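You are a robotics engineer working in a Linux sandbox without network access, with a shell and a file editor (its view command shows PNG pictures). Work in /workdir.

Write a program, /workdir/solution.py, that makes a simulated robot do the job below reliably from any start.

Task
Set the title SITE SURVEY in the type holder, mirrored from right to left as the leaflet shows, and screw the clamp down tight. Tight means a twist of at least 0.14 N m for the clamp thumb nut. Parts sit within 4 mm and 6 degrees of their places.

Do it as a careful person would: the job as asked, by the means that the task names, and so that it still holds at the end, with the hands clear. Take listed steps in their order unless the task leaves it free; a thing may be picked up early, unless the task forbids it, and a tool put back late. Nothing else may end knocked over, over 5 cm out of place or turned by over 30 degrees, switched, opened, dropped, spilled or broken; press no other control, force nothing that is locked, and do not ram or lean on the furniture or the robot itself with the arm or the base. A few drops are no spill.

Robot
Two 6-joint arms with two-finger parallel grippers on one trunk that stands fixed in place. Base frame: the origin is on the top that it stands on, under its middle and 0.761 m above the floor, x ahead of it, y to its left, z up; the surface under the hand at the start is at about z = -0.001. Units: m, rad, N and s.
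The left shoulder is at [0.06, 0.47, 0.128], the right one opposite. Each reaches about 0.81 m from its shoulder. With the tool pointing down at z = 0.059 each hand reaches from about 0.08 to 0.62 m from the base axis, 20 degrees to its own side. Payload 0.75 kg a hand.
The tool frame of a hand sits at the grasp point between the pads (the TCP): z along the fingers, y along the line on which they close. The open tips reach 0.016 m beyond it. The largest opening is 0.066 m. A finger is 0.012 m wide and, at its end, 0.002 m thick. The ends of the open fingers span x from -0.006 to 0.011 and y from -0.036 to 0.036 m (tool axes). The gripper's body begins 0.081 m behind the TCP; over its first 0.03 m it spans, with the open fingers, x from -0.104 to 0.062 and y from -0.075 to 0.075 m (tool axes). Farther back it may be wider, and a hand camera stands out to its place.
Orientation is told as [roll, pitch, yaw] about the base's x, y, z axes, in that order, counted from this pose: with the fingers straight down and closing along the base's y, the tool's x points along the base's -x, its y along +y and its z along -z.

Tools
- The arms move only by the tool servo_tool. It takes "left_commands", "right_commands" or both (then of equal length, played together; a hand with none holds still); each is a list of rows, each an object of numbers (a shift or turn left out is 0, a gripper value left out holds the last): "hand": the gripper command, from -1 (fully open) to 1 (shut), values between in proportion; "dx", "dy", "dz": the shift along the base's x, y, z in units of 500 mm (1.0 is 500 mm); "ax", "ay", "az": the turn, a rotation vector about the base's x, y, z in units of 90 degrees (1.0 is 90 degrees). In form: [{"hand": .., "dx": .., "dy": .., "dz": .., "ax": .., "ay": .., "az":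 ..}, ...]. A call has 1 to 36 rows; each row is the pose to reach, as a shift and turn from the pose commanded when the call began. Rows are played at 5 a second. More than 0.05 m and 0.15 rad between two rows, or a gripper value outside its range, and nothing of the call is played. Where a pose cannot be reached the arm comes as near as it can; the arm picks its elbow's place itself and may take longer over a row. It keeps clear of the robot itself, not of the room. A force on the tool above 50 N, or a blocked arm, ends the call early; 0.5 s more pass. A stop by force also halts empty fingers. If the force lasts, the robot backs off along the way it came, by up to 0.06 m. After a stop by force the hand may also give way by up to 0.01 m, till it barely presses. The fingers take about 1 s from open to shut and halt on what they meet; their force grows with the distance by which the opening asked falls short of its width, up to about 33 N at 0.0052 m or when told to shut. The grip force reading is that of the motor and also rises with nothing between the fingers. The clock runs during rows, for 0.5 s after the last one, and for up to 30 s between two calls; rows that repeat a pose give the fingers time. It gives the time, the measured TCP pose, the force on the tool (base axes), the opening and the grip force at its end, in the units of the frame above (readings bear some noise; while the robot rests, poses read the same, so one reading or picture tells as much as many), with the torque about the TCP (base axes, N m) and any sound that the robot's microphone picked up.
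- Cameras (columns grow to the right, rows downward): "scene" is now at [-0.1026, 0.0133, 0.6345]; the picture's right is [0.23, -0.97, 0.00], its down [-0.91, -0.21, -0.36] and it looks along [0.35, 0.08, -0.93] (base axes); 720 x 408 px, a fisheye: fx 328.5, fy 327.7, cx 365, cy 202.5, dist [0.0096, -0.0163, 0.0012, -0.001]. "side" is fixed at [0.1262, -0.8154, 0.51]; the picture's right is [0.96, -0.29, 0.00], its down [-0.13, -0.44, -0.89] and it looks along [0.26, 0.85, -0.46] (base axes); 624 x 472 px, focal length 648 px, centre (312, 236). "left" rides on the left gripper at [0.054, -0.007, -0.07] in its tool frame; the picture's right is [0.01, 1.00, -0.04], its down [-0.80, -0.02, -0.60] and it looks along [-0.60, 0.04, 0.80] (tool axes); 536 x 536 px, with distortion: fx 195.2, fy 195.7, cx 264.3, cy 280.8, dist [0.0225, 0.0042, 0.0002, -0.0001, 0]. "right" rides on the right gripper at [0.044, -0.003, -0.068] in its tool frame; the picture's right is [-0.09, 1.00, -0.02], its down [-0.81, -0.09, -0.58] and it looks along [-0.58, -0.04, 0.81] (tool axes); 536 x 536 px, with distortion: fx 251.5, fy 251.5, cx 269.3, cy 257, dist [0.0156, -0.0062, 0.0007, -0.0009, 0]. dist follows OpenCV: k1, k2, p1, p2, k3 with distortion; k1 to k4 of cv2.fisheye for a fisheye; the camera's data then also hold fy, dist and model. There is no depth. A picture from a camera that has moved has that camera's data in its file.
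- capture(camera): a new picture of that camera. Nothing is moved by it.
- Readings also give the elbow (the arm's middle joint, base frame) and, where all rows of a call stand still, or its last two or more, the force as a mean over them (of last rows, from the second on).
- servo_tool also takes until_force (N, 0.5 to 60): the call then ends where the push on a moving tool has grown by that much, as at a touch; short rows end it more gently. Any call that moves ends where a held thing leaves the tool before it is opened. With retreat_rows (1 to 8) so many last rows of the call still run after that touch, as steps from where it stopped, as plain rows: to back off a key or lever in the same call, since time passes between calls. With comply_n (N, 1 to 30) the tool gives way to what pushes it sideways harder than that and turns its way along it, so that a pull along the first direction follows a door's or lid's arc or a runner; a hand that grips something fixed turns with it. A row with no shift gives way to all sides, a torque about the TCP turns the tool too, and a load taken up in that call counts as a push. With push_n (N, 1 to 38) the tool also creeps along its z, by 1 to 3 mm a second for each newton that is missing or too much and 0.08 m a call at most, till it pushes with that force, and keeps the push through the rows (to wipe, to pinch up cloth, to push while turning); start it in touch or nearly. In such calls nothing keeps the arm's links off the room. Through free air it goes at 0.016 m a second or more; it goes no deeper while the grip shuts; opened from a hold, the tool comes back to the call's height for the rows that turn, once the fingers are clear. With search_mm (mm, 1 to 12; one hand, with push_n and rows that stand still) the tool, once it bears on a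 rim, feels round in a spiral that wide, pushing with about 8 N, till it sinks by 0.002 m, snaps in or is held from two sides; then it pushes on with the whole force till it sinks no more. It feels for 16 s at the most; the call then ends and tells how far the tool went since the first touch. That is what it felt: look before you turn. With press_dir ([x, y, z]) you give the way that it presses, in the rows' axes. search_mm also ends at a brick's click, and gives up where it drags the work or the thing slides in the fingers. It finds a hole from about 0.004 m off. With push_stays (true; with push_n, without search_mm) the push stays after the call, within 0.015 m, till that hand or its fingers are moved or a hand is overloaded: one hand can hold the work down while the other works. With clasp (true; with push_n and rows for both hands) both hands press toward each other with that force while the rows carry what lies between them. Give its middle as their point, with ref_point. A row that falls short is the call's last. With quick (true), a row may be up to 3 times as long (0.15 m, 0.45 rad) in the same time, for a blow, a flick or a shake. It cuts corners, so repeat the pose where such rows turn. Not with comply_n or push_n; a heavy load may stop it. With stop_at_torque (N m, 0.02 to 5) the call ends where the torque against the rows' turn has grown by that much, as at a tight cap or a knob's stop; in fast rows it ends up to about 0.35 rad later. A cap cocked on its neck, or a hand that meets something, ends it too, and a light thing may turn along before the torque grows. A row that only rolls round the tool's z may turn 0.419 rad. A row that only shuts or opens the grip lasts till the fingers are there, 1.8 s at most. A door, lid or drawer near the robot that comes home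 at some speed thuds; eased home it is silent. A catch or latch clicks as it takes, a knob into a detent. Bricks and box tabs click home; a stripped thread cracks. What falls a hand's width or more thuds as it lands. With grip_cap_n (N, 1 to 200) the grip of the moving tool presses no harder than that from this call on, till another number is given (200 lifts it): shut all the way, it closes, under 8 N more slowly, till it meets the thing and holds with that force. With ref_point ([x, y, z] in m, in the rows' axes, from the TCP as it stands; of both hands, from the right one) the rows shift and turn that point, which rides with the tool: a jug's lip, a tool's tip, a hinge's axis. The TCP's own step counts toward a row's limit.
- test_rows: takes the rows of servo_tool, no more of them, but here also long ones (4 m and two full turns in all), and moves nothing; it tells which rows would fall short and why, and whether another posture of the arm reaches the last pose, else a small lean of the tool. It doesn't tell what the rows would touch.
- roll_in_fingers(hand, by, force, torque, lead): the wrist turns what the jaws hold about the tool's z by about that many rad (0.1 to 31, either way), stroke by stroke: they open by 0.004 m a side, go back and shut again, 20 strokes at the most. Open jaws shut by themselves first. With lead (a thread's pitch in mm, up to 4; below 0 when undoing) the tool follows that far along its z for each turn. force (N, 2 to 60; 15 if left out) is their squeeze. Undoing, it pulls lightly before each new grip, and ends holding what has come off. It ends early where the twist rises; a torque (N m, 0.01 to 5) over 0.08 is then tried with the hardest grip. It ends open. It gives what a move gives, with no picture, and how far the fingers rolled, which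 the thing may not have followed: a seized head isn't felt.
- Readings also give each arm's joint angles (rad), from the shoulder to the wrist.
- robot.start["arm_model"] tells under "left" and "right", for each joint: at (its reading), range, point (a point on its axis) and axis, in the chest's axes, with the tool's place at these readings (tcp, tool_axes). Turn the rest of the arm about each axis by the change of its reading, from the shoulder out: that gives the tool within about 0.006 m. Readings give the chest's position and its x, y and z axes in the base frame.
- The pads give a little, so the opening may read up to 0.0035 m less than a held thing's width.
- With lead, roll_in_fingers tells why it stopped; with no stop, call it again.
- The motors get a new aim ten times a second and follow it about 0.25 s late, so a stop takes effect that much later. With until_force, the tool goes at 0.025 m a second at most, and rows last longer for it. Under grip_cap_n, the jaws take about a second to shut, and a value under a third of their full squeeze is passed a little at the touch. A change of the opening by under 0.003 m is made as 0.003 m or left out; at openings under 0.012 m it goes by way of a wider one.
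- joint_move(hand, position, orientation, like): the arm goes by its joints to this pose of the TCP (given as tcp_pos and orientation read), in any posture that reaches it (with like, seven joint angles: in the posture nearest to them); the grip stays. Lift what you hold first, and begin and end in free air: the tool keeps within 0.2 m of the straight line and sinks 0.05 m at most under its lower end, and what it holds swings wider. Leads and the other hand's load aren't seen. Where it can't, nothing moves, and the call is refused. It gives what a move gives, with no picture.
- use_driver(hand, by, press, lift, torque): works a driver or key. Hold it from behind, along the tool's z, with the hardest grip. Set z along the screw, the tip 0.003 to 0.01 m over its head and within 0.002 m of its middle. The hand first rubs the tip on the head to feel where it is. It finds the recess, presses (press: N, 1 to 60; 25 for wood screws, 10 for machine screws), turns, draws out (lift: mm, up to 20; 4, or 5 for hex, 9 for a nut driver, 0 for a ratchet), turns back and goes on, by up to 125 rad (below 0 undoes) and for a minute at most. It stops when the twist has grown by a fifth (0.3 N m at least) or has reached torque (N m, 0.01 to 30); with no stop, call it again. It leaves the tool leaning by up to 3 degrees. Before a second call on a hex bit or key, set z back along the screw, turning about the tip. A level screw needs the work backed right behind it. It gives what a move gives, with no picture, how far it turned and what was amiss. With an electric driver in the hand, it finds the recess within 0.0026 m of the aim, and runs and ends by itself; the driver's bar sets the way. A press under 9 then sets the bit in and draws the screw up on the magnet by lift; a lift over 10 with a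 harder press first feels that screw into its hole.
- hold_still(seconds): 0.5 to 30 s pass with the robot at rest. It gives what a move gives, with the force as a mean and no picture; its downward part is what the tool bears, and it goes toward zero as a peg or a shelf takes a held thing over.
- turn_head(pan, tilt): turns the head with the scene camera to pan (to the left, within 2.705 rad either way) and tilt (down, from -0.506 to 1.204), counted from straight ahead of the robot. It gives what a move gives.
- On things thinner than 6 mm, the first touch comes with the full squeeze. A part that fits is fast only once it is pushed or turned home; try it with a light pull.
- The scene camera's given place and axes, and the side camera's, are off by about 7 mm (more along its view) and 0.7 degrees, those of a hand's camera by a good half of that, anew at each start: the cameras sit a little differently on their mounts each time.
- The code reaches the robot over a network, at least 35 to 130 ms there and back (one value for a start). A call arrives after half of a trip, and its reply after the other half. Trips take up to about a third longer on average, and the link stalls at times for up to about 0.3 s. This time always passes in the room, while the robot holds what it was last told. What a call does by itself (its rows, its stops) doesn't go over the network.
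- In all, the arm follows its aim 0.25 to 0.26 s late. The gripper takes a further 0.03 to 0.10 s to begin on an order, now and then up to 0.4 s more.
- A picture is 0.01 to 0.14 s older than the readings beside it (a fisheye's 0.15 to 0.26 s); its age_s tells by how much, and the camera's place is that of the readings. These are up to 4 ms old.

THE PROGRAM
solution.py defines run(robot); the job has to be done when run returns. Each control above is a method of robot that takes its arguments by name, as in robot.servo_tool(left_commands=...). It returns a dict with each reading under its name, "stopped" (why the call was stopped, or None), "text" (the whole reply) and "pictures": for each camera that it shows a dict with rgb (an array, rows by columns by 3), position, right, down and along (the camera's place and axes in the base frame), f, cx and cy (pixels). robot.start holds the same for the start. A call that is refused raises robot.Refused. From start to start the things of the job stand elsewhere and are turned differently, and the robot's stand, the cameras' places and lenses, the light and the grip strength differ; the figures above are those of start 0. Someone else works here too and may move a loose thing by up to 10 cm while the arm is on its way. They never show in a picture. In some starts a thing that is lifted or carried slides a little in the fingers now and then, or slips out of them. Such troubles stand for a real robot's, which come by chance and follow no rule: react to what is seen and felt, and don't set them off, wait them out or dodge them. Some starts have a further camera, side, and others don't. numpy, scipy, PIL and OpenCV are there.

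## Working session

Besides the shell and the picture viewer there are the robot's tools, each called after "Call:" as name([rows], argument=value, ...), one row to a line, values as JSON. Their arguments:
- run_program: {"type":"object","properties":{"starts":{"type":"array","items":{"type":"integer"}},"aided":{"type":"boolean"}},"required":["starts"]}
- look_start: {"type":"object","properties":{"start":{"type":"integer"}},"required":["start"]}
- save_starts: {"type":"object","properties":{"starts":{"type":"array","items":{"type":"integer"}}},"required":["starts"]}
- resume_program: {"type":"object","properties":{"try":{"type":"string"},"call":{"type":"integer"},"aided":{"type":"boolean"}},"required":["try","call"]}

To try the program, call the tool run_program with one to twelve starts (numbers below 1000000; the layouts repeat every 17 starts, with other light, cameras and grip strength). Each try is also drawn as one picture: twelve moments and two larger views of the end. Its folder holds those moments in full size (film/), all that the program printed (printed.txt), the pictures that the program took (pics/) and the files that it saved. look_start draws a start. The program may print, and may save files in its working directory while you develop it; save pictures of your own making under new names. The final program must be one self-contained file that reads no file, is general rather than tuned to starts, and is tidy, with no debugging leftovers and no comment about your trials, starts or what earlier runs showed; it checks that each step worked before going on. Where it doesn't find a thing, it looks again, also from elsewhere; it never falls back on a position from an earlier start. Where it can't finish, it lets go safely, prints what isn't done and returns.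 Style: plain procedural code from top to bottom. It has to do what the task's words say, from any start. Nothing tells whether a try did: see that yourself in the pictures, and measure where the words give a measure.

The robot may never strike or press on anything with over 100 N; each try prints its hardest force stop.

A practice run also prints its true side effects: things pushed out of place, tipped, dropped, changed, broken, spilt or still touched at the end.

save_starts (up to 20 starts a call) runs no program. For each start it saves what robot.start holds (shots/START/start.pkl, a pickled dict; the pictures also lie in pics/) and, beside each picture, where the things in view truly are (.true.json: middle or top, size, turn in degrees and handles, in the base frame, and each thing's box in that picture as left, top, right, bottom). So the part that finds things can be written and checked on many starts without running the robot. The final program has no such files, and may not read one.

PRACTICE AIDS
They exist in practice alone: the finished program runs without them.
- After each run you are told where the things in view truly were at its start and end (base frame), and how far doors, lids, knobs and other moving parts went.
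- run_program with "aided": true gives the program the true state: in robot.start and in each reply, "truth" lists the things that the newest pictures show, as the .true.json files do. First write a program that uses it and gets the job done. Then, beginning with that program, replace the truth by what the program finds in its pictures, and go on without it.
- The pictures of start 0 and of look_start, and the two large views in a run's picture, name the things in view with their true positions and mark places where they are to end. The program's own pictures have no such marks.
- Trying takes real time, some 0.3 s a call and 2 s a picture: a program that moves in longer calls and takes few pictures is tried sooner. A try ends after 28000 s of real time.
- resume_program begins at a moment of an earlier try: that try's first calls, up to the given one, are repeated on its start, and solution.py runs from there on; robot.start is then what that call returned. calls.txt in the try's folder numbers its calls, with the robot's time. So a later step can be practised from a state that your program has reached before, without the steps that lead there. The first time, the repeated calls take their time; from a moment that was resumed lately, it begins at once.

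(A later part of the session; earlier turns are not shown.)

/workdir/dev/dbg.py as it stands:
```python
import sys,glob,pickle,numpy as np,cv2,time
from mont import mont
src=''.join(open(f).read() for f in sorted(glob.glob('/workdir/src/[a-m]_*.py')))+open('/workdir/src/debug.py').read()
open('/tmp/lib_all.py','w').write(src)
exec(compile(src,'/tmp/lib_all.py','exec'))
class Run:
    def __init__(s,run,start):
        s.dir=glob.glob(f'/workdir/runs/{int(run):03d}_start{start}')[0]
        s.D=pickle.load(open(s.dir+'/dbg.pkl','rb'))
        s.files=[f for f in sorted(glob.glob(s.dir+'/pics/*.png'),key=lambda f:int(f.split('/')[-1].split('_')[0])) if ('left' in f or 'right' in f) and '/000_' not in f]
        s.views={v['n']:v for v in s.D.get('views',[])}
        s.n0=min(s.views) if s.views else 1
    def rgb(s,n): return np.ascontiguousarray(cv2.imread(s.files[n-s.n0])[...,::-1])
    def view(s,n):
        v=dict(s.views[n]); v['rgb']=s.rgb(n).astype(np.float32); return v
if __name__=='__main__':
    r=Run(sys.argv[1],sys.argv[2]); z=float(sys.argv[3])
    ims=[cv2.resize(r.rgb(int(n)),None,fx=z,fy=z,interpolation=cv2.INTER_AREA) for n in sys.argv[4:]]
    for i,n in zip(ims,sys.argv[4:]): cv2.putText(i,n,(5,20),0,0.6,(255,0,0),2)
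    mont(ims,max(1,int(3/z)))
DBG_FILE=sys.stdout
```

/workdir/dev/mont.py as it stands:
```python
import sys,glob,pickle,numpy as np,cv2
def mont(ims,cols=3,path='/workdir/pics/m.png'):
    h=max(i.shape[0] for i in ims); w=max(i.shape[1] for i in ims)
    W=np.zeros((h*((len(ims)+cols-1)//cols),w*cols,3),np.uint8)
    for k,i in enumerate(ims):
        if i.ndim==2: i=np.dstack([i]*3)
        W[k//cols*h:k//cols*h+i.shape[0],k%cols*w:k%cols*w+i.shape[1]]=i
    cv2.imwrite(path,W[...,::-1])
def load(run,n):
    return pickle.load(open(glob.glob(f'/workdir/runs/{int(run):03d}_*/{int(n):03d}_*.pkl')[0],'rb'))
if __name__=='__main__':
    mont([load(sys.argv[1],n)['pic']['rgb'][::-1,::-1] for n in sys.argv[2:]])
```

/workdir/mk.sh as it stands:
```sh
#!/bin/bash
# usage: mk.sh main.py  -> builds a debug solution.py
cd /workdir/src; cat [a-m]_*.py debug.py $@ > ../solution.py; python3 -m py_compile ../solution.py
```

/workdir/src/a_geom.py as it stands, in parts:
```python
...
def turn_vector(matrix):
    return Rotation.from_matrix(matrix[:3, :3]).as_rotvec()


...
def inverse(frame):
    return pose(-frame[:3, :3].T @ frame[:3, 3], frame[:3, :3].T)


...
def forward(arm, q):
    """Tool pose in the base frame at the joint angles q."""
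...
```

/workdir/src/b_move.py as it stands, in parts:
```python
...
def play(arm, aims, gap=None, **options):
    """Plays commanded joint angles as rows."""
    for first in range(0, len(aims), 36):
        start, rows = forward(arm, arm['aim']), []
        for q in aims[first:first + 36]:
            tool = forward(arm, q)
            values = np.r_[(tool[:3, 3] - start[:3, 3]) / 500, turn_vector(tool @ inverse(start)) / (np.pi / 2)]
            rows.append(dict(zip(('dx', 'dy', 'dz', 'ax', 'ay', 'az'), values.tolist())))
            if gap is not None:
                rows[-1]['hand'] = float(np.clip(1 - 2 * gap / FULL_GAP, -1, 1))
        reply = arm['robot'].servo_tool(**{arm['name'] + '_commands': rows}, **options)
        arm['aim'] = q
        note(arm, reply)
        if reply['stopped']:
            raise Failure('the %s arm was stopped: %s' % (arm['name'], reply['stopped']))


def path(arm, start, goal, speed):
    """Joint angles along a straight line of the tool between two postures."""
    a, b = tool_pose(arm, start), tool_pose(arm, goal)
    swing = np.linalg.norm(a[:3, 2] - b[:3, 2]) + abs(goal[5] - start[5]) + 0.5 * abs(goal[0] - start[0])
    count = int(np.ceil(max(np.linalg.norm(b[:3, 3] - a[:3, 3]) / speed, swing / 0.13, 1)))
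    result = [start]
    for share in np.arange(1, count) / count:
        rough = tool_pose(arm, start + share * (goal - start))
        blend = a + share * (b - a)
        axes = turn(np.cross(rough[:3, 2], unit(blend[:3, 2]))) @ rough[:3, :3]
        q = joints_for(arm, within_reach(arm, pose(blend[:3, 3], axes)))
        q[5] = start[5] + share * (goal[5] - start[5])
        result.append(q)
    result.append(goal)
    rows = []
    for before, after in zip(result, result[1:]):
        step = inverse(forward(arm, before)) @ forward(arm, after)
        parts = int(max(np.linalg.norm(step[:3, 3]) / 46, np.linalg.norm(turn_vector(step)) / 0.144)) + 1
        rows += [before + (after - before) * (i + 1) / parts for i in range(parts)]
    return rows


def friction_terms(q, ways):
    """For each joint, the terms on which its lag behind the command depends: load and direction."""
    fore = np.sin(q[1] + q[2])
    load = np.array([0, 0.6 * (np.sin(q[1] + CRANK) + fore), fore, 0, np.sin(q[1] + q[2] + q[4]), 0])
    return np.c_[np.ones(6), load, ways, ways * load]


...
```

```bash
cd /workdir && ./mk.sh x_collect.py && ls runs/008_start3 runs/008_start3/pics | head -40 && cat runs/008_start3/log.txt | head -60 && python3 -c "
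import json
print(json.dumps(json.load(open('shots/3/pics/000_scene.true.json')))[:5000])"
```

```text
runs/008_start3:
calls.txt
dbg.pkl
film
film.png
log.txt
pics
printed.txt
solution.py

runs/008_start3/pics:
000_left.json
000_left.png
000_right.json
000_right.png
000_scene.json
000_scene.png
000_side.json
000_side.png
006_scene.json
006_scene.png
008_left.json
008_left.png
010_left.json
010_left.png
013_left.json
013_left.png
015_left.json
015_left.png
017_left.json
017_left.png
020_left.json
020_left.png
023_left.json
023_left.png
026_left.json
026_left.png
030_left.json
030_left.png
033_left.json
[0 4] mat (398.05474853515625, 37.264495849609375) (782.260009765625, 326.3331298828125) 85.907
[1 8] grid [ 7.62 -9.64 -3.36] [ 0.89  0.17 -4.42] [0.12 0.12 0.05]
[2 10] grid [1.06 2.74 0.44] [0.04 0.01 0.04] [0.14 0.1  0.05]
[3 12] grid [ 1.01 -0.08 -0.36] [ 0.04 -0.07  0.01] [0.15 0.07 0.05]
[4 14] grid [ 0.41 -0.5  -0.17] [-0.05  0.06 -0.02] [0.11 0.08 0.04]
[5 16] grid [ 0.48  0.33 -0.  ] [-0.04  0.06 -0.01] [0.14 0.12 0.09]
[6 18] grid [-0.1   0.42  0.66] [-0.07 -0.01 -0.04] [0.15 0.22 0.13]
[6 18] anchor [3, 0, 4, 4, 53, 0, 0, 0, 0]
[6 18] anchor [0, 0, 0, 78, 0, 0, 0, 0, 0]
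[6 18] cal [391.84  33.71   2.26  -0.05   0.97] [-0.01 -0.06  0.22 -1.11  0.29 -2.91  0.03  0.03  0.  ] [ 2.48 -2.45  0.72]
[7 21] grid [-0.24 -0.89 -0.17] [ 0.   -0.06  0.02] [0.04 0.05 0.03]
[8 23] grid [-0.06  0.6   0.13] [-0.04 -0.06  0.02] [0.05 0.05 0.02]
[9 26] grid [0.24 0.09 0.09] [-0.02  0.01  0.02] [0.06 0.06 0.03]
[10 30] grid [-0.15 -0.46  0.02] [ 0.04 -0.05  0.01] [0.06 0.05 0.02]
[11 34] grid [ 0.01 -0.2  -0.01] [0.03 0.05 0.02] [0.05 0.08 0.05]
[12 40] grid [-0.26  0.09 -0.33] [-0.   -0.09  0.06] [0.13 0.11 0.14]
[13 47] grid [ 0.47  0.49 -0.22] [-0.11  0.13  0.02] [0.11 0.05 0.05]
[14 54] grid [-0.17  0.04  0.21] [ 0.06 -0.01 -0.01] [0.05 0.05 0.04]
[14 54] cal [392.6   33.15   1.56  -0.05   0.97] [-0.03 -0.05  0.11 -1.04  0.36 -2.97  0.02  0.04  0.  ] [ 1.83 -2.84  1.82]
[14 54] [[0.3, 0.0, 7.0, 0.0], [-1.0, -17.6, 0.7, 12.3], [-1.8, -11.4, 7.7, 0.0], [-0.8, 0.0, 2.7, 0.0], [-1.5, 0.9, 1.5, 0.0], [1.9, 0.0, 4.1, 0.0]]
[15 60] grid [ 1.44  6.38 -8.56] [ 1.34 -0.27  1.4 ] [0.11 0.1  0.04]
[16 62] grid [ 1.65 -4.63  0.09] [ 0.05  0.04 -0.06] [0.15 0.11 0.05]
[17 64] grid [-1.24 -1.07 -0.07] [ 0.06  0.   -0.07] [0.13 0.08 0.04]
[18 66] grid [0.41 0.48 0.28] [-0.01 -0.01  0.02] [0.1  0.07 0.03]
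[19 68] grid [ 0.07 -0.3   0.34] [ 0.03 -0.02  0.  ] [0.16 0.12 0.09]
[20 70] grid [ 0.   -0.11  0.34] [ 0.02 -0.1   0.04] [0.17 0.21 0.13]
[20 70] anchor [0, 0, 0, 0, 67, 0, 0, 0, 0]
[20 70] anchor [0, 7, 1, 0, 91, 0, 0, 0, 0]
[20 70] cal [392.52  31.51  10.42  -0.05   0.97] [-0.01  0.11 -0.43  0.57 -0.66 -2.5   0.01 -0.16  0.02] [ 0.05 -1.74  0.55]
[21 74] grid [-0.14 -0.17  0.5 ] [ 0.05 -0.04 -0.01] [0.11 0.19 0.16]
[22 78] grid [-0.47 -0.39 -0.24] [ 0.09 -0.05  0.01] [0.07 0.05 0.03]
[23 83] grid [ 1.21 -1.47 -0.13] [0.11 0.17 0.03] [0.1  0.1  0.12]
[24 88] grid [-0.    0.06 -0.13] [0.   0.03 0.01] [0.06 0.04 0.03]
[25 91] grid [-0.13  0.42 -0.08] [-0.03 -0.08  0.  ] [0.09 0.07 0.05]
[26 101] grid [0.12 0.06 0.16] [-0.02  0.05  0.02] [0.04 0.04 0.02]
[27 106] grid [ 0.03 -0.03 -0.16] [0.04 0.02 0.02] [0.03 0.03 0.02]
[28 111] grid [-0.07  0.05 -0.18] [0.04 0.05 0.02] [0.06 0.04 0.03]
[28 111] cal [394.23  31.58   9.65  -0.05   0.97] [-0.04  0.29 -0.45  0.66 -0.8  -2.48 -0.06 -0.05  0.03] [-1.17 -2.08 -0.4 ]
[28 111] [[0.2, 0.0, 5.4, 0.0], [0.8, -22.4, 0.8, 12.0], [3.0, -10.0, 7.8, 0.0], [2.2, 0.0, 1.6, 0.0], [-2.5, 0.8, 1.7, 0.0], [0.0, 0.0, 4.8, 0.0]]
{"time_s": 0.0, "things": [{"name": "brass s letter", "centre": [0.202, -0.015, 0.011], "size": [0.015, 0.02, 0.023], "yaw": -175.0, "tilt": 0, "foot_top_z": [-0.001, 0.022], "box": [384, 367, 396, 377]}, {"name": "brass i letter", "centre": [0.306, 0.242, 0.017], "size": [0.009, 0.02, 0.023], "yaw": -41.0, "tilt": 0, "foot_top_z": [0.005, 0.028], "box": [280, 303, 289, 317]}, {"name": "brass t letter", "centre": [0.352, 0.156, 0.017], "size": [0.015, 0.02, 0.023], "yaw": -77.0, "tilt": 0, "foot_top_z": [0.005, 0.028], "box": [321, 294, 328, 306]}, {"name": "brass e letter", "centre": [0.316, 0.18, 0.017], "size": [0.013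, 0.02, 0.023], "yaw": -54.0, "tilt": 0, "foot_top_z": [0.005, 0.028], "box": [307, 304, 316, 318]}, {"name": "word spacer", "centre": [0.503, 0.254, 0.014], "size": [0.011, 0.02, 0.019], "yaw": -131.0, "tilt": 0, "foot_top_z": [0.005, 0.024]}, {"name": "brass s letter", "centre": [0.476, -0.095, 0.017], "size": [0.015, 0.02, 0.023], "yaw": -5.0, "tilt": 0, "foot_top_z": [0.005, 0.028]}, {"name": "brass u letter", "centre": [0.269, 0.308, 0.017], "size": [0.017, 0.02, 0.023], "yaw": -174.0, "tilt": 0, "foot_top_z": [0.005, 0.028], "box": [246, 310, 259, 322]}, {"name": "brass r letter", "centre": [0.19, -0.19, 0.011], "size": [0.016, 0.02, 0.023], "yaw": 95.0, "tilt": 0, "foot_top_z": [-0.001, 0.022], "box": [466, 377, 479, 390]}, {"name": "brass v letter", "centre": [0.433, -0.116, 0.017], "size": [0.018, 0.02, 0.023], "yaw": 176.0, "tilt": 0, "foot_top_z": [0.005, 0.028], "box": [437, 282, 447, 294]}, {"name": "brass e letter", "centre": [0.47, -0.312, 0.017], "size": [0.013, 0.02, 0.023], "yaw": 6.0, "tilt": 0, "foot_top_z": [0.005, 0.028], "box": [509, 279, 519, 289]}, {"name": "brass y letter", "centre": [0.208, 0.135, 0.01], "size": [0.017, 0.02, 0.023], "yaw": -72.0, "tilt": 90, "foot_top_z": [-0.001, 0.02], "box": [314, 350, 324, 363]}, {"name": "type clamp bar", "centre": [0.295, 0.043, 0.015], "size": [0.152, 0.029, 0.008], "yaw": 78.0, "tilt": 0, "foot_top_z": [0.011, 0.019], "box": [334, 312, 406, 346]}, {"name": "clamp thumb nut", "centre": [0.373, 0.355, 0.015], "size": [0.021, 0.021, 0.019], "yaw": 128.0, "tilt": 0, "foot_top_z": [0.005, 0.025], "box": [245, 273, 255, 283]}, {"name": "clamp thumb nut", "centre": [0.34, -0.099, 0.015], "size": [0.021, 0.021, 0.019], "yaw": -91.0, "tilt": 0, "foot_top_z": [0.005, 0.025], "box": [430, 313, 440, 324]}, {"name":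 "type holder", "centre": [0.439, 0.028, 0.019], "size": [0.188, 0.158, 0.028], "yaw": -93.0, "tilt": 0, "foot_top_z": [0.005, 0.033], "box": [339, 259, 423, 316]}, {"name": "type job board", "centre": [0.392, 0.03, 0.005], "size": [0.78, 0.331, 0.012], "yaw": -93.0, "tilt": 0, "foot_top_z": [-0.001, 0.011], "box": [201, 222, 556, 388]}]}
```

View /workdir/start0/pics/000_scene.png

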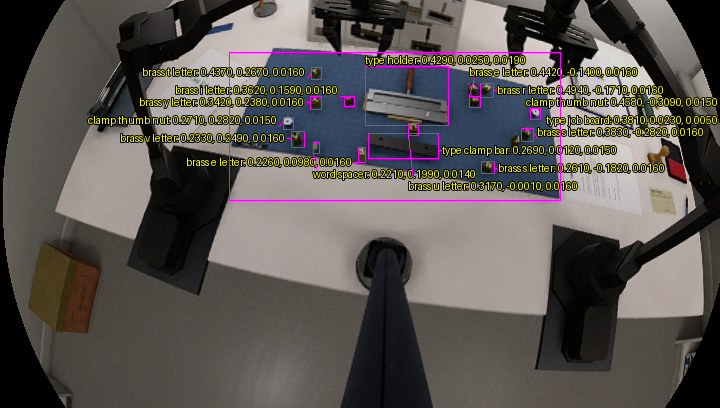

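Call:
run_program(starts=[0,1,2,4,5,6,7,8,13,77777], aided=true)

```text
start 0: the program crashed; ended at 98 s after 93 calls; force stops 0; side effects: none; picture: runs/009_start0/film.png
truly, at the start (base frame, m): brass s letter middle [0.383, -0.282, 0.016], turned 154.0 degrees; brass i letter middle [0.362, 0.159, 0.016], turned 36.0 degrees; brass t letter middle [0.437, 0.267, 0.016], turned 73.0 degrees; brass e letter middle [0.226, 0.098, 0.016], turned -64.0 degrees; word spacer middle [0.221, 0.199, 0.014], turned 101.0 degrees; brass s letter middle [0.261, -0.182, 0.016], turned -6.0 degrees; brass u letter middle [0.317, -0.001, 0.016], turned 112.0 degrees; brass r letter middle [0.494, -0.171, 0.016], turned -120.0 degrees; brass v letter middle [0.233, 0.249, 0.016], turned -53.0 degrees; brass e letter middle [0.442, -0.14, 0.016], turned -171.0 degrees; brass y letter middle [0.342, 0.238, 0.016], turned -144.0 degrees; type clamp bar middle [0.269, 0.012, 0.015], turned 91.0 degrees; clamp thumb nut middle [0.271, 0.282, 0.015], turned 47.0 degrees; clamp thumb nut middle [0.458, -0.309, 0.015], turned -178.0 degrees; type holder middle [0.429, 0.025, 0.019], turned -87.0 degrees; type job board middle [0.381, 0.023, 0.005], turned -87.0 degrees
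truly, at the end (base frame, m): brass s letter middle [0.383, -0.282, 0.016], turned 154.0 degrees; brass i letter middle [0.362, 0.159, 0.016], turned 36.0 degrees; brass t letter middle [0.437, 0.267, 0.016], turned 73.0 degrees; brass e letter middle [0.226, 0.098, 0.016], turned -64.0 degrees; word spacer middle [0.221, 0.199, 0.014], turned 101.0 degrees; brass s letter middle [0.261, -0.182, 0.016], turned -6.0 degrees; brass u letter middle [0.317, -0.001, 0.016], turned 112.0 degrees; brass r letter middle [0.494, -0.171, 0.016], turned -120.0 degrees; brass v letter middle [0.233, 0.249, 0.016], turned -53.0 degrees; brass e letter middle [0.442, -0.14, 0.016], turned -171.0 degrees; brass y letter middle [0.342, 0.238, 0.016], turned -144.0 degrees; type clamp bar middle [0.269, 0.012, 0.015], turned 91.0 degrees; clamp thumb nut middle [0.271, 0.282, 0.015], turned 47.0 degrees; clamp thumb nut middle [0.458, -0.309, 0.015], turned -178.0 degrees; brass a letter middle [0.483, -0.135, 0.016], turned -87.0 degrees; brass l letter middle [0.351, -0.251, 0.017], turned -87.0 degrees
truly, parts that move: appendix page stack edge turns from 0 (shut) to 40 (open) degrees: 0 at the start, 0 to 0 on the way, 0 at the end; appendix page stack middle turns from 0 (shut) to 40 (open) degrees: -0 at the start, -0 to -0 on the way, -0 at the end
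Traceback (most recent call last):
  File "solution.py", line 546, in run
    collect(robot)
    ~~~~~~~^^^^^^^
  File "solution.py", line 585, in collect
    go(arm, c, gap=rng.choice([66, 32]))
    ~~^^^^^^^^^^^^^^^^^^^^^^^^^^^^^^^^^^
  File "solution.py", line 267, in go
    play(arm, aims, gap)
    ~~~~^^^^^^^^^^^^^^^^
  File "solution.py", line 205, in play
    reply = arm['robot'].servo_tool(**{arm['name'] + '_commands': rows}, **options)
Refused: row 1 steps farther than a row can; nothing moved

start 1: the program crashed; ended at 55 s after 42 calls; force stops 0; side effects: none; picture: runs/009_start1/film.png
truly, at the start (base frame, m): brass s letter middle [0.301, -0.046, 0.01], turned -5.0 degrees; brass i letter middle [0.327, 0.42, 0.01], turned -29.0 degrees; brass t letter middle [0.146, 0.308, 0.004], turned -34.0 degrees; brass e letter middle [0.212, -0.058, 0.01], turned -82.0 degrees; word spacer middle [0.449, 0.232, 0.008], turned 152.0 degrees; brass s letter middle [0.322, -0.221, 0.01], turned -95.0 degrees; brass u letter middle [0.213, 0.199, 0.01], turned -127.0 degrees; brass r letter middle [0.159, 0.137, 0.004], turned -77.0 degrees; brass v letter middle [0.331, 0.238, 0.01], turned -131.0 degrees; brass e letter middle [0.196, -0.003, 0.01], turned 159.0 degrees; brass y letter middle [0.195, 0.283, 0.01], turned -61.0 degrees; type clamp bar middle [0.246, 0.085, 0.008], turned 82.0 degrees; clamp thumb nut middle [0.374, 0.392, 0.008], turned -17.0 degrees; clamp thumb nut middle [0.416, -0.183, 0.008], turned 91.0 degrees; type holder middle [0.385, 0.093, 0.013], turned -89.0 degrees; type job board middle [0.339, 0.092, -0.001], turned -89.0 degrees
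truly, at the end (base frame, m): brass s letter middle [0.301, -0.046, 0.01], turned -5.0 degrees; brass i letter middle [0.327, 0.42, 0.01], turned -29.0 degrees; brass t letter middle [0.146, 0.308, 0.004], turned -34.0 degrees; brass e letter middle [0.212, -0.058, 0.01], turned -82.0 degrees; word spacer middle [0.449, 0.232, 0.008], turned 152.0 degrees; brass s letter middle [0.322, -0.221, 0.01], turned -95.0 degrees; brass u letter middle [0.213, 0.199, 0.01], turned -127.0 degrees; brass r letter middle [0.159, 0.137, 0.004], turned -77.0 degrees; brass v letter middle [0.331, 0.238, 0.01], turned -131.0 degrees; brass e letter middle [0.196, -0.003, 0.01], turned 159.0 degrees; brass y letter middle [0.195, 0.283, 0.01], turned -61.0 degrees; type clamp bar middle [0.246, 0.085, 0.008], turned 82.0 degrees; clamp thumb nut middle [0.374, 0.392, 0.008], turned -17.0 degrees; clamp thumb nut middle [0.416, -0.183, 0.008], turned 91.0 degrees; type holder middle [0.385, 0.093, 0.013], turned -89.0 degrees; type job board middle [0.339, 0.092, -0.001], turned -89.0 degrees
truly, parts that move: appendix page stack edge turns from 0 (shut) to 40 (open) degrees: 0 at the start, 0 to 0 on the way, 0 at the end; appendix page stack middle turns from 0 (shut) to 40 (open) degrees: -0 at the start, -0 to -0 on the way, -0 at the end
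Traceback (most recent call last):
  File "solution.py", line 546, in run
    collect(robot)
    ~~~~~~~^^^^^^^
  File "solution.py", line 585, in collect
    go(arm, c, gap=rng.choice([66, 32]))
    ~~^^^^^^^^^^^^^^^^^^^^^^^^^^^^^^^^^^
  File "solution.py", line 267, in go
    play(arm, aims, gap)
    ~~~~^^^^^^^^^^^^^^^^
  File "solution.py", line 205, in play
    reply = arm['robot'].servo_tool(**{arm['name'] + '_commands': rows}, **options)
Refused: row 1 steps farther than a row can; nothing moved

start 2: the program ran to its end; ended at 129 s after 110 calls; force stops 0; side effects: none; picture: runs/009_start2/film.png
truly, at the start (base frame, m): brass s letter middle [0.253, 0.007, 0.01], turned 5.0 degrees; brass i letter middle [0.416, 0.092, 0.01], turned -137.0 degrees; brass t letter middle [0.51, 0.145, 0.01], turned 89.0 degrees; brass e letter middle [0.4, -0.223, 0.01], turned 21.0 degrees; word spacer middle [0.252, 0.115, 0.008], turned -134.0 degrees; brass s letter middle [0.254, -0.161, 0.01], turned 45.0 degrees; brass u letter middle [0.219, -0.071, 0.007], turned 65.0 degrees; brass r letter middle [0.427, -0.353, 0.01], turned -37.0 degrees; brass v letter middle [0.362, 0.263, 0.01], turned 58.0 degrees; brass e letter middle [0.229, -0.219, 0.01], turned 129.0 degrees; brass y letter middle [0.327, 0.253, 0.01], turned -152.0 degrees; type clamp bar middle [0.289, -0.049, 0.008], turned -91.0 degrees; clamp thumb nut middle [0.333, 0.075, 0.008], turned 121.0 degrees; clamp thumb nut middle [0.318, -0.378, 0.008], turned 75.0 degrees; type holder middle [0.439, -0.051, 0.013], turned -91.0 degrees; type job board middle [0.393, -0.05, -0.001], turned -91.0 degrees
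truly, at the end (base frame, m): brass s letter middle [0.253, 0.007, 0.01], turned 5.0 degrees; brass i letter middle [0.416, 0.092, 0.01], turned -137.0 degrees; brass t letter middle [0.51, 0.145, 0.01], turned 89.0 degrees; brass e letter middle [0.4, -0.223, 0.01], turned 21.0 degrees; word spacer middle [0.252, 0.115, 0.008], turned -134.0 degrees; brass s letter middle [0.254, -0.161, 0.01], turned 45.0 degrees; brass u letter middle [0.219, -0.071, 0.007], turned 65.0 degrees; brass r letter middle [0.427, -0.353, 0.01], turned -37.0 degrees; brass v letter middle [0.362, 0.263, 0.01], turned 58.0 degrees; brass e letter middle [0.229, -0.219, 0.01], turned 129.0 degrees; brass y letter middle [0.327, 0.253, 0.01], turned -152.0 degrees; type clamp bar middle [0.289, -0.049, 0.008], turned -91.0 degrees; clamp thumb nut middle [0.333, 0.075, 0.008], turned 121.0 degrees; clamp thumb nut middle [0.318, -0.378, 0.008], turned 75.0 degrees; brass l letter middle [0.346, -0.312, 0.009], turned -91.0 degrees; summary sheet middle [0.33, -0.605, -0.007], its own corners [[0.222, -0.744, -0.007], [0.438, -0.744, -0.006], [0.437, -0.465, -0.007], [0.221, -0.465, -0.007]], 100% lying open
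truly, parts that move: appendix page stack edge turns from 0 (shut) to 40 (open) degrees: 0 at the start, 0 to 0 on the way, 0 at the end

start 4: the program crashed; ended at 78 s after 60 calls; force stops 0; side effects: none; picture: runs/009_start4/film.png
truly, at the start (base frame, m): brass s letter middle [0.242, -0.059, 0.007], turned -88.0 degrees; brass i letter middle [0.411, 0.062, 0.007], turned 36.0 degrees; brass t letter middle [0.258, 0.051, 0.007], turned -46.0 degrees; brass e letter middle [0.201, -0.001, 0.001], turned -167.0 degrees; word spacer middle [0.457, 0.123, 0.005], turned -143.0 degrees; brass s letter middle [0.31, -0.251, 0.007], turned 20.0 degrees; brass u letter middle [0.192, -0.138, 0.001], turned -78.0 degrees; brass r letter middle [0.28, -0.152, 0.007], turned 174.0 degrees; brass v letter middle [0.396, 0.274, 0.007], turned 100.0 degrees; brass e letter middle [0.335, -0.398, 0.007], turned 174.0 degrees; brass y letter middle [0.316, 0.226, 0.007], turned 32.0 degrees; type clamp bar middle [0.281, -0.055, 0.005], turned 89.0 degrees; clamp thumb nut middle [0.494, 0.195, 0.005], turned -127.0 degrees; clamp thumb nut middle [0.315, -0.152, 0.005], turned 128.0 degrees; type holder middle [0.426, -0.057, 0.009], turned -91.0 degrees; type job board middle [0.381, -0.056, -0.004], turned -91.0 degrees
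truly, at the end (base frame, m): brass s letter middle [0.242, -0.059, 0.007], turned -88.0 degrees; brass i letter middle [0.411, 0.062, 0.007], turned 36.0 degrees; brass t letter middle [0.257, 0.123, 0.007], turned -46.0 degrees; brass e letter middle [0.201, -0.001, 0.001], turned -167.0 degrees; word spacer middle [0.457, 0.123, 0.005], turned -143.0 degrees; brass s letter middle [0.31, -0.251, 0.007], turned 20.0 degrees; brass u letter middle [0.192, -0.138, 0.001], turned -78.0 degrees; brass r letter middle [0.28, -0.152, 0.007], turned 174.0 degrees; brass v letter middle [0.396, 0.274, 0.007], turned 100.0 degrees; brass e letter middle [0.335, -0.398, 0.007], turned 174.0 degrees; brass y letter middle [0.316, 0.226, 0.007], turned 32.0 degrees; type clamp bar middle [0.281, -0.055, 0.005], turned 89.0 degrees; clamp thumb nut middle [0.494, 0.195, 0.005], turned -127.0 degrees; clamp thumb nut middle [0.315, -0.152, 0.005], turned 128.0 degrees; type job board middle [0.381, -0.056, -0.004], turned -91.0 degrees; type holder middle [0.426, -0.057, 0.009], turned -91.0 degrees
truly, parts that move: appendix page stack edge turns from 0 (shut) to 40 (open) degrees: 0 at the start, 0 to 0 on the way, 0 at the end; appendix page stack middle turns from 0 (shut) to 40 (open) degrees: 0 at the start, 0 to 0 on the way, 0 at the end
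Traceback (most recent call last):
  File "solution.py", line 546, in run
    collect(robot)
    ~~~~~~~^^^^^^^
  File "solution.py", line 585, in collect
    go(arm, c, gap=rng.choice([66, 32]))
    ~~^^^^^^^^^^^^^^^^^^^^^^^^^^^^^^^^^^
  File "solution.py", line 267, in go
    play(arm, aims, gap)
    ~~~~^^^^^^^^^^^^^^^^
  File "solution.py", line 205, in play
    reply = arm['robot'].servo_tool(**{arm['name'] + '_commands': rows}, **options)
Refused: row 1 steps farther than a row can; nothing moved

start 5: the program ran to its end; ended at 116 s after 94 calls; force stops 0; side effects: none; picture: runs/009_start5/film.png
truly, at the start (base frame, m): brass s letter middle [0.315, -0.219, 0.01], turned 152.0 degrees; brass i letter middle [0.344, 0.031, 0.01], turned 10.0 degrees; brass t letter middle [0.288, 0.175, 0.01], turned -162.0 degrees; brass e letter middle [0.467, 0.115, 0.01], turned -50.0 degrees; word spacer middle [0.213, 0.222, 0.002], turned 180.0 degrees; brass s letter middle [0.503, -0.269, 0.01], turned -39.0 degrees; brass u letter middle [0.378, 0.298, 0.01], turned 3.0 degrees; brass r letter middle [0.275, -0.268, 0.01], turned -65.0 degrees; brass v letter middle [0.49, 0.182, 0.01], turned -93.0 degrees; brass e letter middle [0.271, 0.127, 0.01], turned -32.0 degrees; brass y letter middle [0.329, 0.271, 0.01], turned 124.0 degrees; type clamp bar middle [0.292, 0.0, 0.009], turned 83.0 degrees; clamp thumb nut middle [0.424, 0.327, 0.009], turned -15.0 degrees; clamp thumb nut middle [0.248, 0.021, 0.009], turned -173.0 degrees; type holder middle [0.441, 0.0, 0.013], turned -92.0 degrees; type job board middle [0.393, 0.001, -0.001], turned -92.0 degrees
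truly, at the end (base frame, m): brass s letter middle [0.315, -0.219, 0.01], turned 152.0 degrees; brass i letter middle [0.344, 0.031, 0.01], turned 10.0 degrees; brass t letter middle [0.288, 0.175, 0.01], turned -162.0 degrees; brass e letter middle [0.467, 0.115, 0.01], turned -50.0 degrees; word spacer middle [0.213, 0.222, 0.002], turned 180.0 degrees; brass s letter middle [0.503, -0.269, 0.01], turned -39.0 degrees; brass u letter middle [0.378, 0.298, 0.01], turned 3.0 degrees; brass r letter middle [0.275, -0.268, 0.01], turned -65.0 degrees; brass v letter middle [0.49, 0.182, 0.01], turned -93.0 degrees; brass e letter middle [0.271, 0.127, 0.01], turned -32.0 degrees; brass y letter middle [0.329, 0.271, 0.01], turned 124.0 degrees; type clamp bar middle [0.292, 0.0, 0.009], turned 83.0 degrees; clamp thumb nut middle [0.424, 0.327, 0.009], turned -15.0 degrees; clamp thumb nut middle [0.248, 0.021, 0.009], turned -173.0 degrees; summary sheet middle [0.321, -0.552, -0.007], its own corners [[0.212, -0.69, -0.007], [0.428, -0.693, -0.006], [0.431, -0.414, -0.007], [0.215, -0.411, -0.007]], 100% lying open; cover letter middle [0.322, -0.553, -0.006], its own corners [[0.21, -0.689, -0.006], [0.426, -0.696, -0.006], [0.435, -0.417, -0.006], [0.219, -0.41, -0.007]], 100% lying open
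truly, parts that move: appendix page stack edge turns from 0 (shut) to 40 (open) degrees: 0 at the start, 0 to 0 on the way, 0 at the end; appendix page stack middle turns from 0 (shut) to 40 (open) degrees: -0 at the start, -0 to -0 on the way, -0 at the end

start 6: the program crashed; ended at 39 s after 32 calls; force stops 0; side effects: none; picture: runs/009_start6/film.png
truly, at the start (base frame, m): brass s letter middle [0.316, -0.001, 0.007], turned -123.0 degrees; brass i letter middle [0.419, 0.333, 0.007], turned -57.0 degrees; brass t letter middle [0.399, 0.445, 0.007], turned -118.0 degrees; brass e letter middle [0.309, -0.161, 0.007], turned 53.0 degrees; word spacer middle [0.185, 0.31, -0.001], turned -120.0 degrees; brass s letter middle [0.253, 0.024, 0.007], turned -134.0 degrees; brass u letter middle [0.217, 0.423, 0.007], turned -57.0 degrees; brass r letter middle [0.406, -0.198, 0.007], turned -47.0 degrees; brass v letter middle [0.285, 0.229, 0.007], turned -67.0 degrees; brass e letter middle [0.409, 0.012, 0.007], turned 9.0 degrees; brass y letter middle [0.346, 0.468, 0.007], turned 62.0 degrees; type clamp bar middle [0.268, 0.128, 0.006], turned -95.0 degrees; clamp thumb nut middle [0.321, 0.396, 0.006], turned -104.0 degrees; clamp thumb nut middle [0.186, 0.216, 0.0], turned -59.0 degrees; brass l letter middle [0.353, -0.134, 0.007], turned -86.0 degrees; type holder middle [0.425, 0.138, 0.01], turned -86.0 degrees
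truly, at the end (base frame, m): brass s letter middle [0.316, -0.001, 0.007], turned -123.0 degrees; brass i letter middle [0.419, 0.333, 0.007], turned -57.0 degrees; brass t letter middle [0.399, 0.445, 0.007], turned -118.0 degrees; brass e letter middle [0.309, -0.161, 0.007], turned 53.0 degrees; word spacer middle [0.185, 0.31, -0.001], turned -120.0 degrees; brass s letter middle [0.253, 0.024, 0.007], turned -134.0 degrees; brass u letter middle [0.217, 0.423, 0.007], turned -57.0 degrees; brass r letter middle [0.406, -0.198, 0.007], turned -47.0 degrees; brass v letter middle [0.285, 0.229, 0.007], turned -67.0 degrees; brass e letter middle [0.409, 0.012, 0.007], turned 9.0 degrees; brass y letter middle [0.346, 0.468, 0.007], turned 62.0 degrees; type clamp bar middle [0.268, 0.128, 0.006], turned -95.0 degrees; clamp thumb nut middle [0.321, 0.396, 0.006], turned -104.0 degrees; clamp thumb nut middle [0.186, 0.216, 0.0], turned -59.0 degrees; cover letter middle [0.362, -0.424, -0.009], its own corners [[0.264, -0.57, -0.009], [0.48, -0.555, -0.009], [0.46, -0.277, -0.009], [0.245, -0.292, -0.01]], 100% lying open; summary sheet middle [0.361, -0.423, -0.01], its own corners [[0.266, -0.571, -0.01], [0.481, -0.552, -0.009], [0.457, -0.274, -0.01], [0.242, -0.293, -0.01]], 100% lying open
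Traceback (most recent call last):
  File "solution.py", line 546, in run
    collect(robot)
    ~~~~~~~^^^^^^^
  File "solution.py", line 585, in collect
    go(arm, c, gap=rng.choice([66, 32]))
    ~~^^^^^^^^^^^^^^^^^^^^^^^^^^^^^^^^^^
  File "solution.py", line 267, in go
    play(arm, aims, gap)
    ~~~~^^^^^^^^^^^^^^^^
  File "solution.py", line 205, in play
    reply = arm['robot'].servo_tool(**{arm['name'] + '_commands': rows}, **options)
Refused: row 1 steps farther than a row can; nothing moved

start 7: the program ran to its end; ended at 139 s after 115 calls; force stops 0; side effects: none; picture: runs/009_start7/film.png
truly, at the start (base frame, m): brass s letter middle [0.272, -0.048, 0.014], turned 114.0 degrees; brass i letter middle [0.179, 0.015, 0.009], turned 43.0 degrees; brass t letter middle [0.338, 0.37, 0.014], turned -26.0 degrees; brass e letter middle [0.441, -0.216, 0.014], turned 17.0 degrees; word spacer middle [0.455, 0.269, 0.012], turned -156.0 degrees; brass s letter middle [0.449, -0.139, 0.014], turned 4.0 degrees; brass u letter middle [0.332, -0.112, 0.014], turned 9.0 degrees; brass r letter middle [0.335, -0.261, 0.014], turned -175.0 degrees; brass v letter middle [0.276, 0.361, 0.014], turned -101.0 degrees; brass e letter middle [0.17, -0.095, 0.009], turned 90.0 degrees; brass y letter middle [0.374, 0.312, 0.014], turned 24.0 degrees; type clamp bar middle [0.242, 0.056, 0.013], turned -104.0 degrees; clamp thumb nut middle [0.215, 0.187, 0.013], turned 172.0 degrees; clamp thumb nut middle [0.155, 0.153, 0.007], turned -126.0 degrees; brass l letter middle [0.325, -0.204, 0.015], turned -86.0 degrees; type holder middle [0.396, 0.061, 0.017], turned -86.0 degrees
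truly, at the end (base frame, m): brass s letter middle [0.272, -0.048, 0.014], turned 114.0 degrees; brass i letter middle [0.179, 0.015, 0.009], turned 43.0 degrees; brass t letter middle [0.338, 0.37, 0.014], turned -26.0 degrees; brass e letter middle [0.441, -0.216, 0.014], turned 17.0 degrees; word spacer middle [0.455, 0.269, 0.012], turned -156.0 degrees; brass s letter middle [0.449, -0.139, 0.014], turned 4.0 degrees; brass u letter middle [0.332, -0.112, 0.014], turned 9.0 degrees; brass r letter middle [0.335, -0.261, 0.014], turned -175.0 degrees; brass v letter middle [0.276, 0.361, 0.014], turned -101.0 degrees; brass e letter middle [0.17, -0.095, 0.009], turned 90.0 degrees; brass y letter middle [0.374, 0.312, 0.014], turned 24.0 degrees; type clamp bar middle [0.242, 0.056, 0.013], turned -104.0 degrees; clamp thumb nut middle [0.215, 0.187, 0.013], turned 172.0 degrees; clamp thumb nut middle [0.155, 0.153, 0.007], turned -126.0 degrees; cover letter middle [0.332, -0.5, -0.001], its own corners [[0.234, -0.647, -0.002], [0.449, -0.633, -0.001], [0.431, -0.354, -0.001], [0.216, -0.368, -0.002]], 100% lying open; summary sheet middle [0.331, -0.499, -0.002], its own corners [[0.235, -0.647, -0.002], [0.45, -0.63, -0.002], [0.427, -0.351, -0.002], [0.212, -0.369, -0.002]], 100% lying open
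truly, parts that move: appendix page stack edge turns from 0 (shut) to 40 (open) degrees: 0 at the start, 0 to 0 on the way, 0 at the end

start 8: the program ran to its end; ended at 124 s after 104 calls; force stops 0; side effects: none; picture: runs/009_start8/film.png
truly, at the start (base frame, m): brass s letter middle [0.456, -0.245, 0.013], turned -40.0 degrees; brass i letter middle [0.206, -0.058, 0.013], turned 168.0 degrees; brass t letter middle [0.217, -0.025, 0.013], turned 78.0 degrees; brass e letter middle [0.263, 0.149, 0.013], turned -102.0 degrees; word spacer middle [0.168, 0.121, 0.005], turned 119.0 degrees; brass s letter middle [0.249, -0.221, 0.013], turned -57.0 degrees; brass u letter middle [0.383, 0.296, 0.013], turned 108.0 degrees; brass r letter middle [0.408, -0.285, 0.013], turned -78.0 degrees; brass v letter middle [0.203, 0.262, 0.013], turned -99.0 degrees; brass e letter middle [0.388, -0.354, 0.013], turned 90.0 degrees; brass y letter middle [0.336, -0.14, 0.013], turned -142.0 degrees; type clamp bar middle [0.257, -0.015, 0.011], turned -87.0 degrees; clamp thumb nut middle [0.212, -0.179, 0.011], turned 149.0 degrees; clamp thumb nut middle [0.335, -0.308, 0.011], turned 108.0 degrees; brass a letter middle [0.453, -0.169, 0.014], turned -88.0 degrees; brass l letter middle [0.324, -0.277, 0.013], turned -88.0 degrees
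truly, at the end (base frame, m): brass s letter middle [0.456, -0.245, 0.013], turned -40.0 degrees; brass i letter middle [0.206, -0.058, 0.013], turned 168.0 degrees; brass t letter middle [0.217, -0.025, 0.013], turned 78.0 degrees; brass e letter middle [0.263, 0.149, 0.013], turned -102.0 degrees; word spacer middle [0.168, 0.121, 0.005], turned 119.0 degrees; brass s letter middle [0.249, -0.221, 0.013], turned -57.0 degrees; brass u letter middle [0.383, 0.296, 0.013], turned 108.0 degrees; brass r letter middle [0.408, -0.285, 0.013], turned -78.0 degrees; brass v letter middle [0.203, 0.262, 0.013], turned -99.0 degrees; brass e letter middle [0.388, -0.354, 0.013], turned 90.0 degrees; brass y letter middle [0.336, -0.14, 0.013], turned -142.0 degrees; type clamp bar middle [0.257, -0.015, 0.011], turned -87.0 degrees; clamp thumb nut middle [0.212, -0.179, 0.011], turned 149.0 degrees; clamp thumb nut middle [0.335, -0.308, 0.011], turned 108.0 degrees; appendix page stack edge middle [0.314, 0.474, -0.002], turned to 0.0 degrees (shut 0.0, open 40.0); appendix page stack middle middle [0.32, 0.525, -0.002], turned to -0.0 degrees (shut 0.0, open 40.0)
truly, parts that move: appendix page stack edge turns from 0 (shut) to 40 (open) degrees: 0 at the start, 0 to 0 on the way, 0 at the end; appendix page stack middle turns from 0 (shut) to 40 (open) degrees: -0 at the start, -0 to -0 on the way, -0 at the end

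start 13: the program crashed; ended at 33 s after 29 calls; force stops 0; side effects: none; picture: runs/009_start13/film.png
truly, at the start (base frame, m): brass s letter middle [0.281, -0.222, 0.017], turned 106.0 degrees; brass i letter middle [0.181, 0.251, 0.004], turned 105.0 degrees; brass t letter middle [0.212, 0.078, 0.017], turned -73.0 degrees; brass e letter middle [0.282, -0.151, 0.017], turned 124.0 degrees; word spacer middle [0.456, 0.251, 0.015], turned -160.0 degrees; brass s letter middle [0.454, -0.242, 0.017], turned 14.0 degrees; brass u letter middle [0.361, 0.339, 0.017], turned 157.0 degrees; brass r letter middle [0.265, -0.101, 0.017], turned -129.0 degrees; brass v letter middle [0.382, -0.104, 0.017], turned -4.0 degrees; brass e letter middle [0.322, -0.272, 0.017], turned -33.0 degrees; brass y letter middle [0.345, 0.236, 0.017], turned 119.0 degrees; type clamp bar middle [0.266, 0.027, 0.016], turned 96.0 degrees; clamp thumb nut middle [0.262, 0.144, 0.016], turned -80.0 degrees; clamp thumb nut middle [0.184, -0.125, 0.01], turned 171.0 degrees; type holder middle [0.415, 0.045, 0.02], turned -89.0 degrees; type job board middle [0.367, 0.044, 0.006], turned -89.0 degrees
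truly, at the end (base frame, m): brass s letter middle [0.281, -0.222, 0.017], turned 106.0 degrees; brass i letter middle [0.181, 0.251, 0.004], turned 105.0 degrees; brass t letter middle [0.212, 0.078, 0.017], turned -73.0 degrees; brass e letter middle [0.282, -0.151, 0.017], turned 124.0 degrees; word spacer middle [0.456, 0.251, 0.015], turned -160.0 degrees; brass s letter middle [0.454, -0.242, 0.017], turned 14.0 degrees; brass u letter middle [0.361, 0.339, 0.017], turned 157.0 degrees; brass r letter middle [0.265, -0.101, 0.017], turned -129.0 degrees; brass v letter middle [0.382, -0.104, 0.017], turned -4.0 degrees; brass e letter middle [0.322, -0.272, 0.017], turned -33.0 degrees; brass y letter middle [0.345, 0.236, 0.017], turned 119.0 degrees; type clamp bar middle [0.266, 0.027, 0.016], turned 96.0 degrees; clamp thumb nut middle [0.262, 0.144, 0.016], turned -80.0 degrees; clamp thumb nut middle [0.184, -0.125, 0.01], turned 171.0 degrees; cover letter middle [0.325, -0.513, 0.001], its own corners [[0.22, -0.655, 0.0], [0.436, -0.65, 0.001], [0.43, -0.372, 0.001], [0.214, -0.376, 0.0]], 100% lying open; summary sheet middle [0.324, -0.512, 0.0], its own corners [[0.222, -0.656, 0.0], [0.438, -0.647, 0.0], [0.427, -0.369, 0.0], [0.211, -0.377, 0.0]], 100% lying open
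truly, parts that move: appendix page stack edge turns from 0 (shut) to 40 (open) degrees: 0 at the start, 0 to 0 on the way, 0 at the end
Traceback (most recent call last):
  File "solution.py", line 546, in run
    collect(robot)
    ~~~~~~~^^^^^^^
  File "solution.py", line 585, in collect
    go(arm, c, gap=rng.choice([66, 32]))
    ~~^^^^^^^^^^^^^^^^^^^^^^^^^^^^^^^^^^
  File "solution.py", line 267, in go
    play(arm, aims, gap)
    ~~~~^^^^^^^^^^^^^^^^
  File "solution.py", line 205, in play
    reply = arm['robot'].servo_tool(**{arm['name'] + '_commands': rows}, **options)
Refused: row 1 steps farther than a row can; nothing moved

start 77777: the program crashed; ended at 76 s after 62 calls; force stops 0; side effects: none; picture: runs/009_start77777/film.png
truly, at the start (base frame, m): brass s letter middle [0.253, 0.007, 0.01], turned 5.0 degrees; brass i letter middle [0.416, 0.092, 0.01], turned -137.0 degrees; brass t letter middle [0.51, 0.145, 0.01], turned 89.0 degrees; brass e letter middle [0.4, -0.223, 0.01], turned 21.0 degrees; word spacer middle [0.252, 0.115, 0.008], turned -134.0 degrees; brass s letter middle [0.254, -0.161, 0.01], turned 45.0 degrees; brass u letter middle [0.207, -0.065, 0.003], turned 65.0 degrees; brass r letter middle [0.427, -0.353, 0.01], turned -37.0 degrees; brass v letter middle [0.362, 0.263, 0.01], turned 58.0 degrees; brass e letter middle [0.229, -0.219, 0.01], turned 129.0 degrees; brass y letter middle [0.327, 0.253, 0.01], turned -152.0 degrees; type clamp bar middle [0.289, -0.049, 0.008], turned -91.0 degrees; clamp thumb nut middle [0.333, 0.075, 0.008], turned 121.0 degrees; clamp thumb nut middle [0.318, -0.378, 0.008], turned 75.0 degrees; type holder middle [0.439, -0.051, 0.013], turned -91.0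 degrees; type job board middle [0.393, -0.05, -0.001], turned -91.0 degrees
truly, at the end (base frame, m): brass s letter middle [0.253, 0.007, 0.01], turned 5.0 degrees; brass i letter middle [0.416, 0.092, 0.01], turned -137.0 degrees; brass t letter middle [0.51, 0.145, 0.01], turned 89.0 degrees; brass e letter middle [0.4, -0.223, 0.01], turned 21.0 degrees; word spacer middle [0.252, 0.115, 0.008], turned -134.0 degrees; brass s letter middle [0.254, -0.161, 0.01], turned 45.0 degrees; brass u letter middle [0.207, -0.065, 0.003], turned 65.0 degrees; brass r letter middle [0.427, -0.353, 0.01], turned -37.0 degrees; brass v letter middle [0.362, 0.263, 0.01], turned 58.0 degrees; brass e letter middle [0.229, -0.219, 0.01], turned 129.0 degrees; brass y letter middle [0.327, 0.253, 0.01], turned -152.0 degrees; type clamp bar middle [0.289, -0.049, 0.008], turned -91.0 degrees; clamp thumb nut middle [0.333, 0.075, 0.008], turned 121.0 degrees; clamp thumb nut middle [0.318, -0.378, 0.008], turned 75.0 degrees; brass l letter middle [0.346, -0.312, 0.009], turned -91.0 degrees; brass a letter middle [0.481, -0.209, 0.011], turned -91.0 degrees
truly, parts that move: appendix page stack edge turns from 0 (shut) to 40 (open) degrees: 0 at the start, 0 to 0 on the way, 0 at the end
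Traceback (most recent call last):
  File "solution.py", line 546, in run
    collect(robot)
    ~~~~~~~^^^^^^^
  File "solution.py", line 585, in collect
    go(arm, c, gap=rng.choice([66, 32]))
    ~~^^^^^^^^^^^^^^^^^^^^^^^^^^^^^^^^^^
  File "solution.py", line 267, in go
    play(arm, aims, gap)
    ~~~~^^^^^^^^^^^^^^^^
  File "solution.py", line 205, in play
    reply = arm['robot'].servo_tool(**{arm['name'] + '_commands': rows}, **options)
Refused: row 1 steps farther than a row can; nothing moved
```

```bash
cd /workdir && python3 - <<'E'
import re
s=open('src/b_move.py').read()
s=s.replace('''    """Plays commanded joint angles as rows."""
    for first''','''    """Plays commanded joint angles as rows."""
    stations, aims = [arm['aim']] + list(aims), []
    for before, after in zip(stations, stations[1:]):
        step = inverse(forward(arm, before)) @ forward(arm, after)
        parts = int(max(np.linalg.norm(step[:3, 3]) / 48, np.linalg.norm(turn_vector(step)) / 0.146)) + 1
        aims += [before + (after - before) * (i + 1) / parts for i in range(parts)]
    for first''')
a=s.index("    result.append(goal)\n"); b=s.index("def friction_terms")
s=s[:a]+"    return result + [goal]\n\n\n"+s[b:]
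s=s.replace("    result = [start]\n","    result = []\n")
open('src/b_move.py','w').write(s)
E
cd dev && python3 dbg.py 9 7 1 1 2 3 4 5 6
```

```text
(no output)
```

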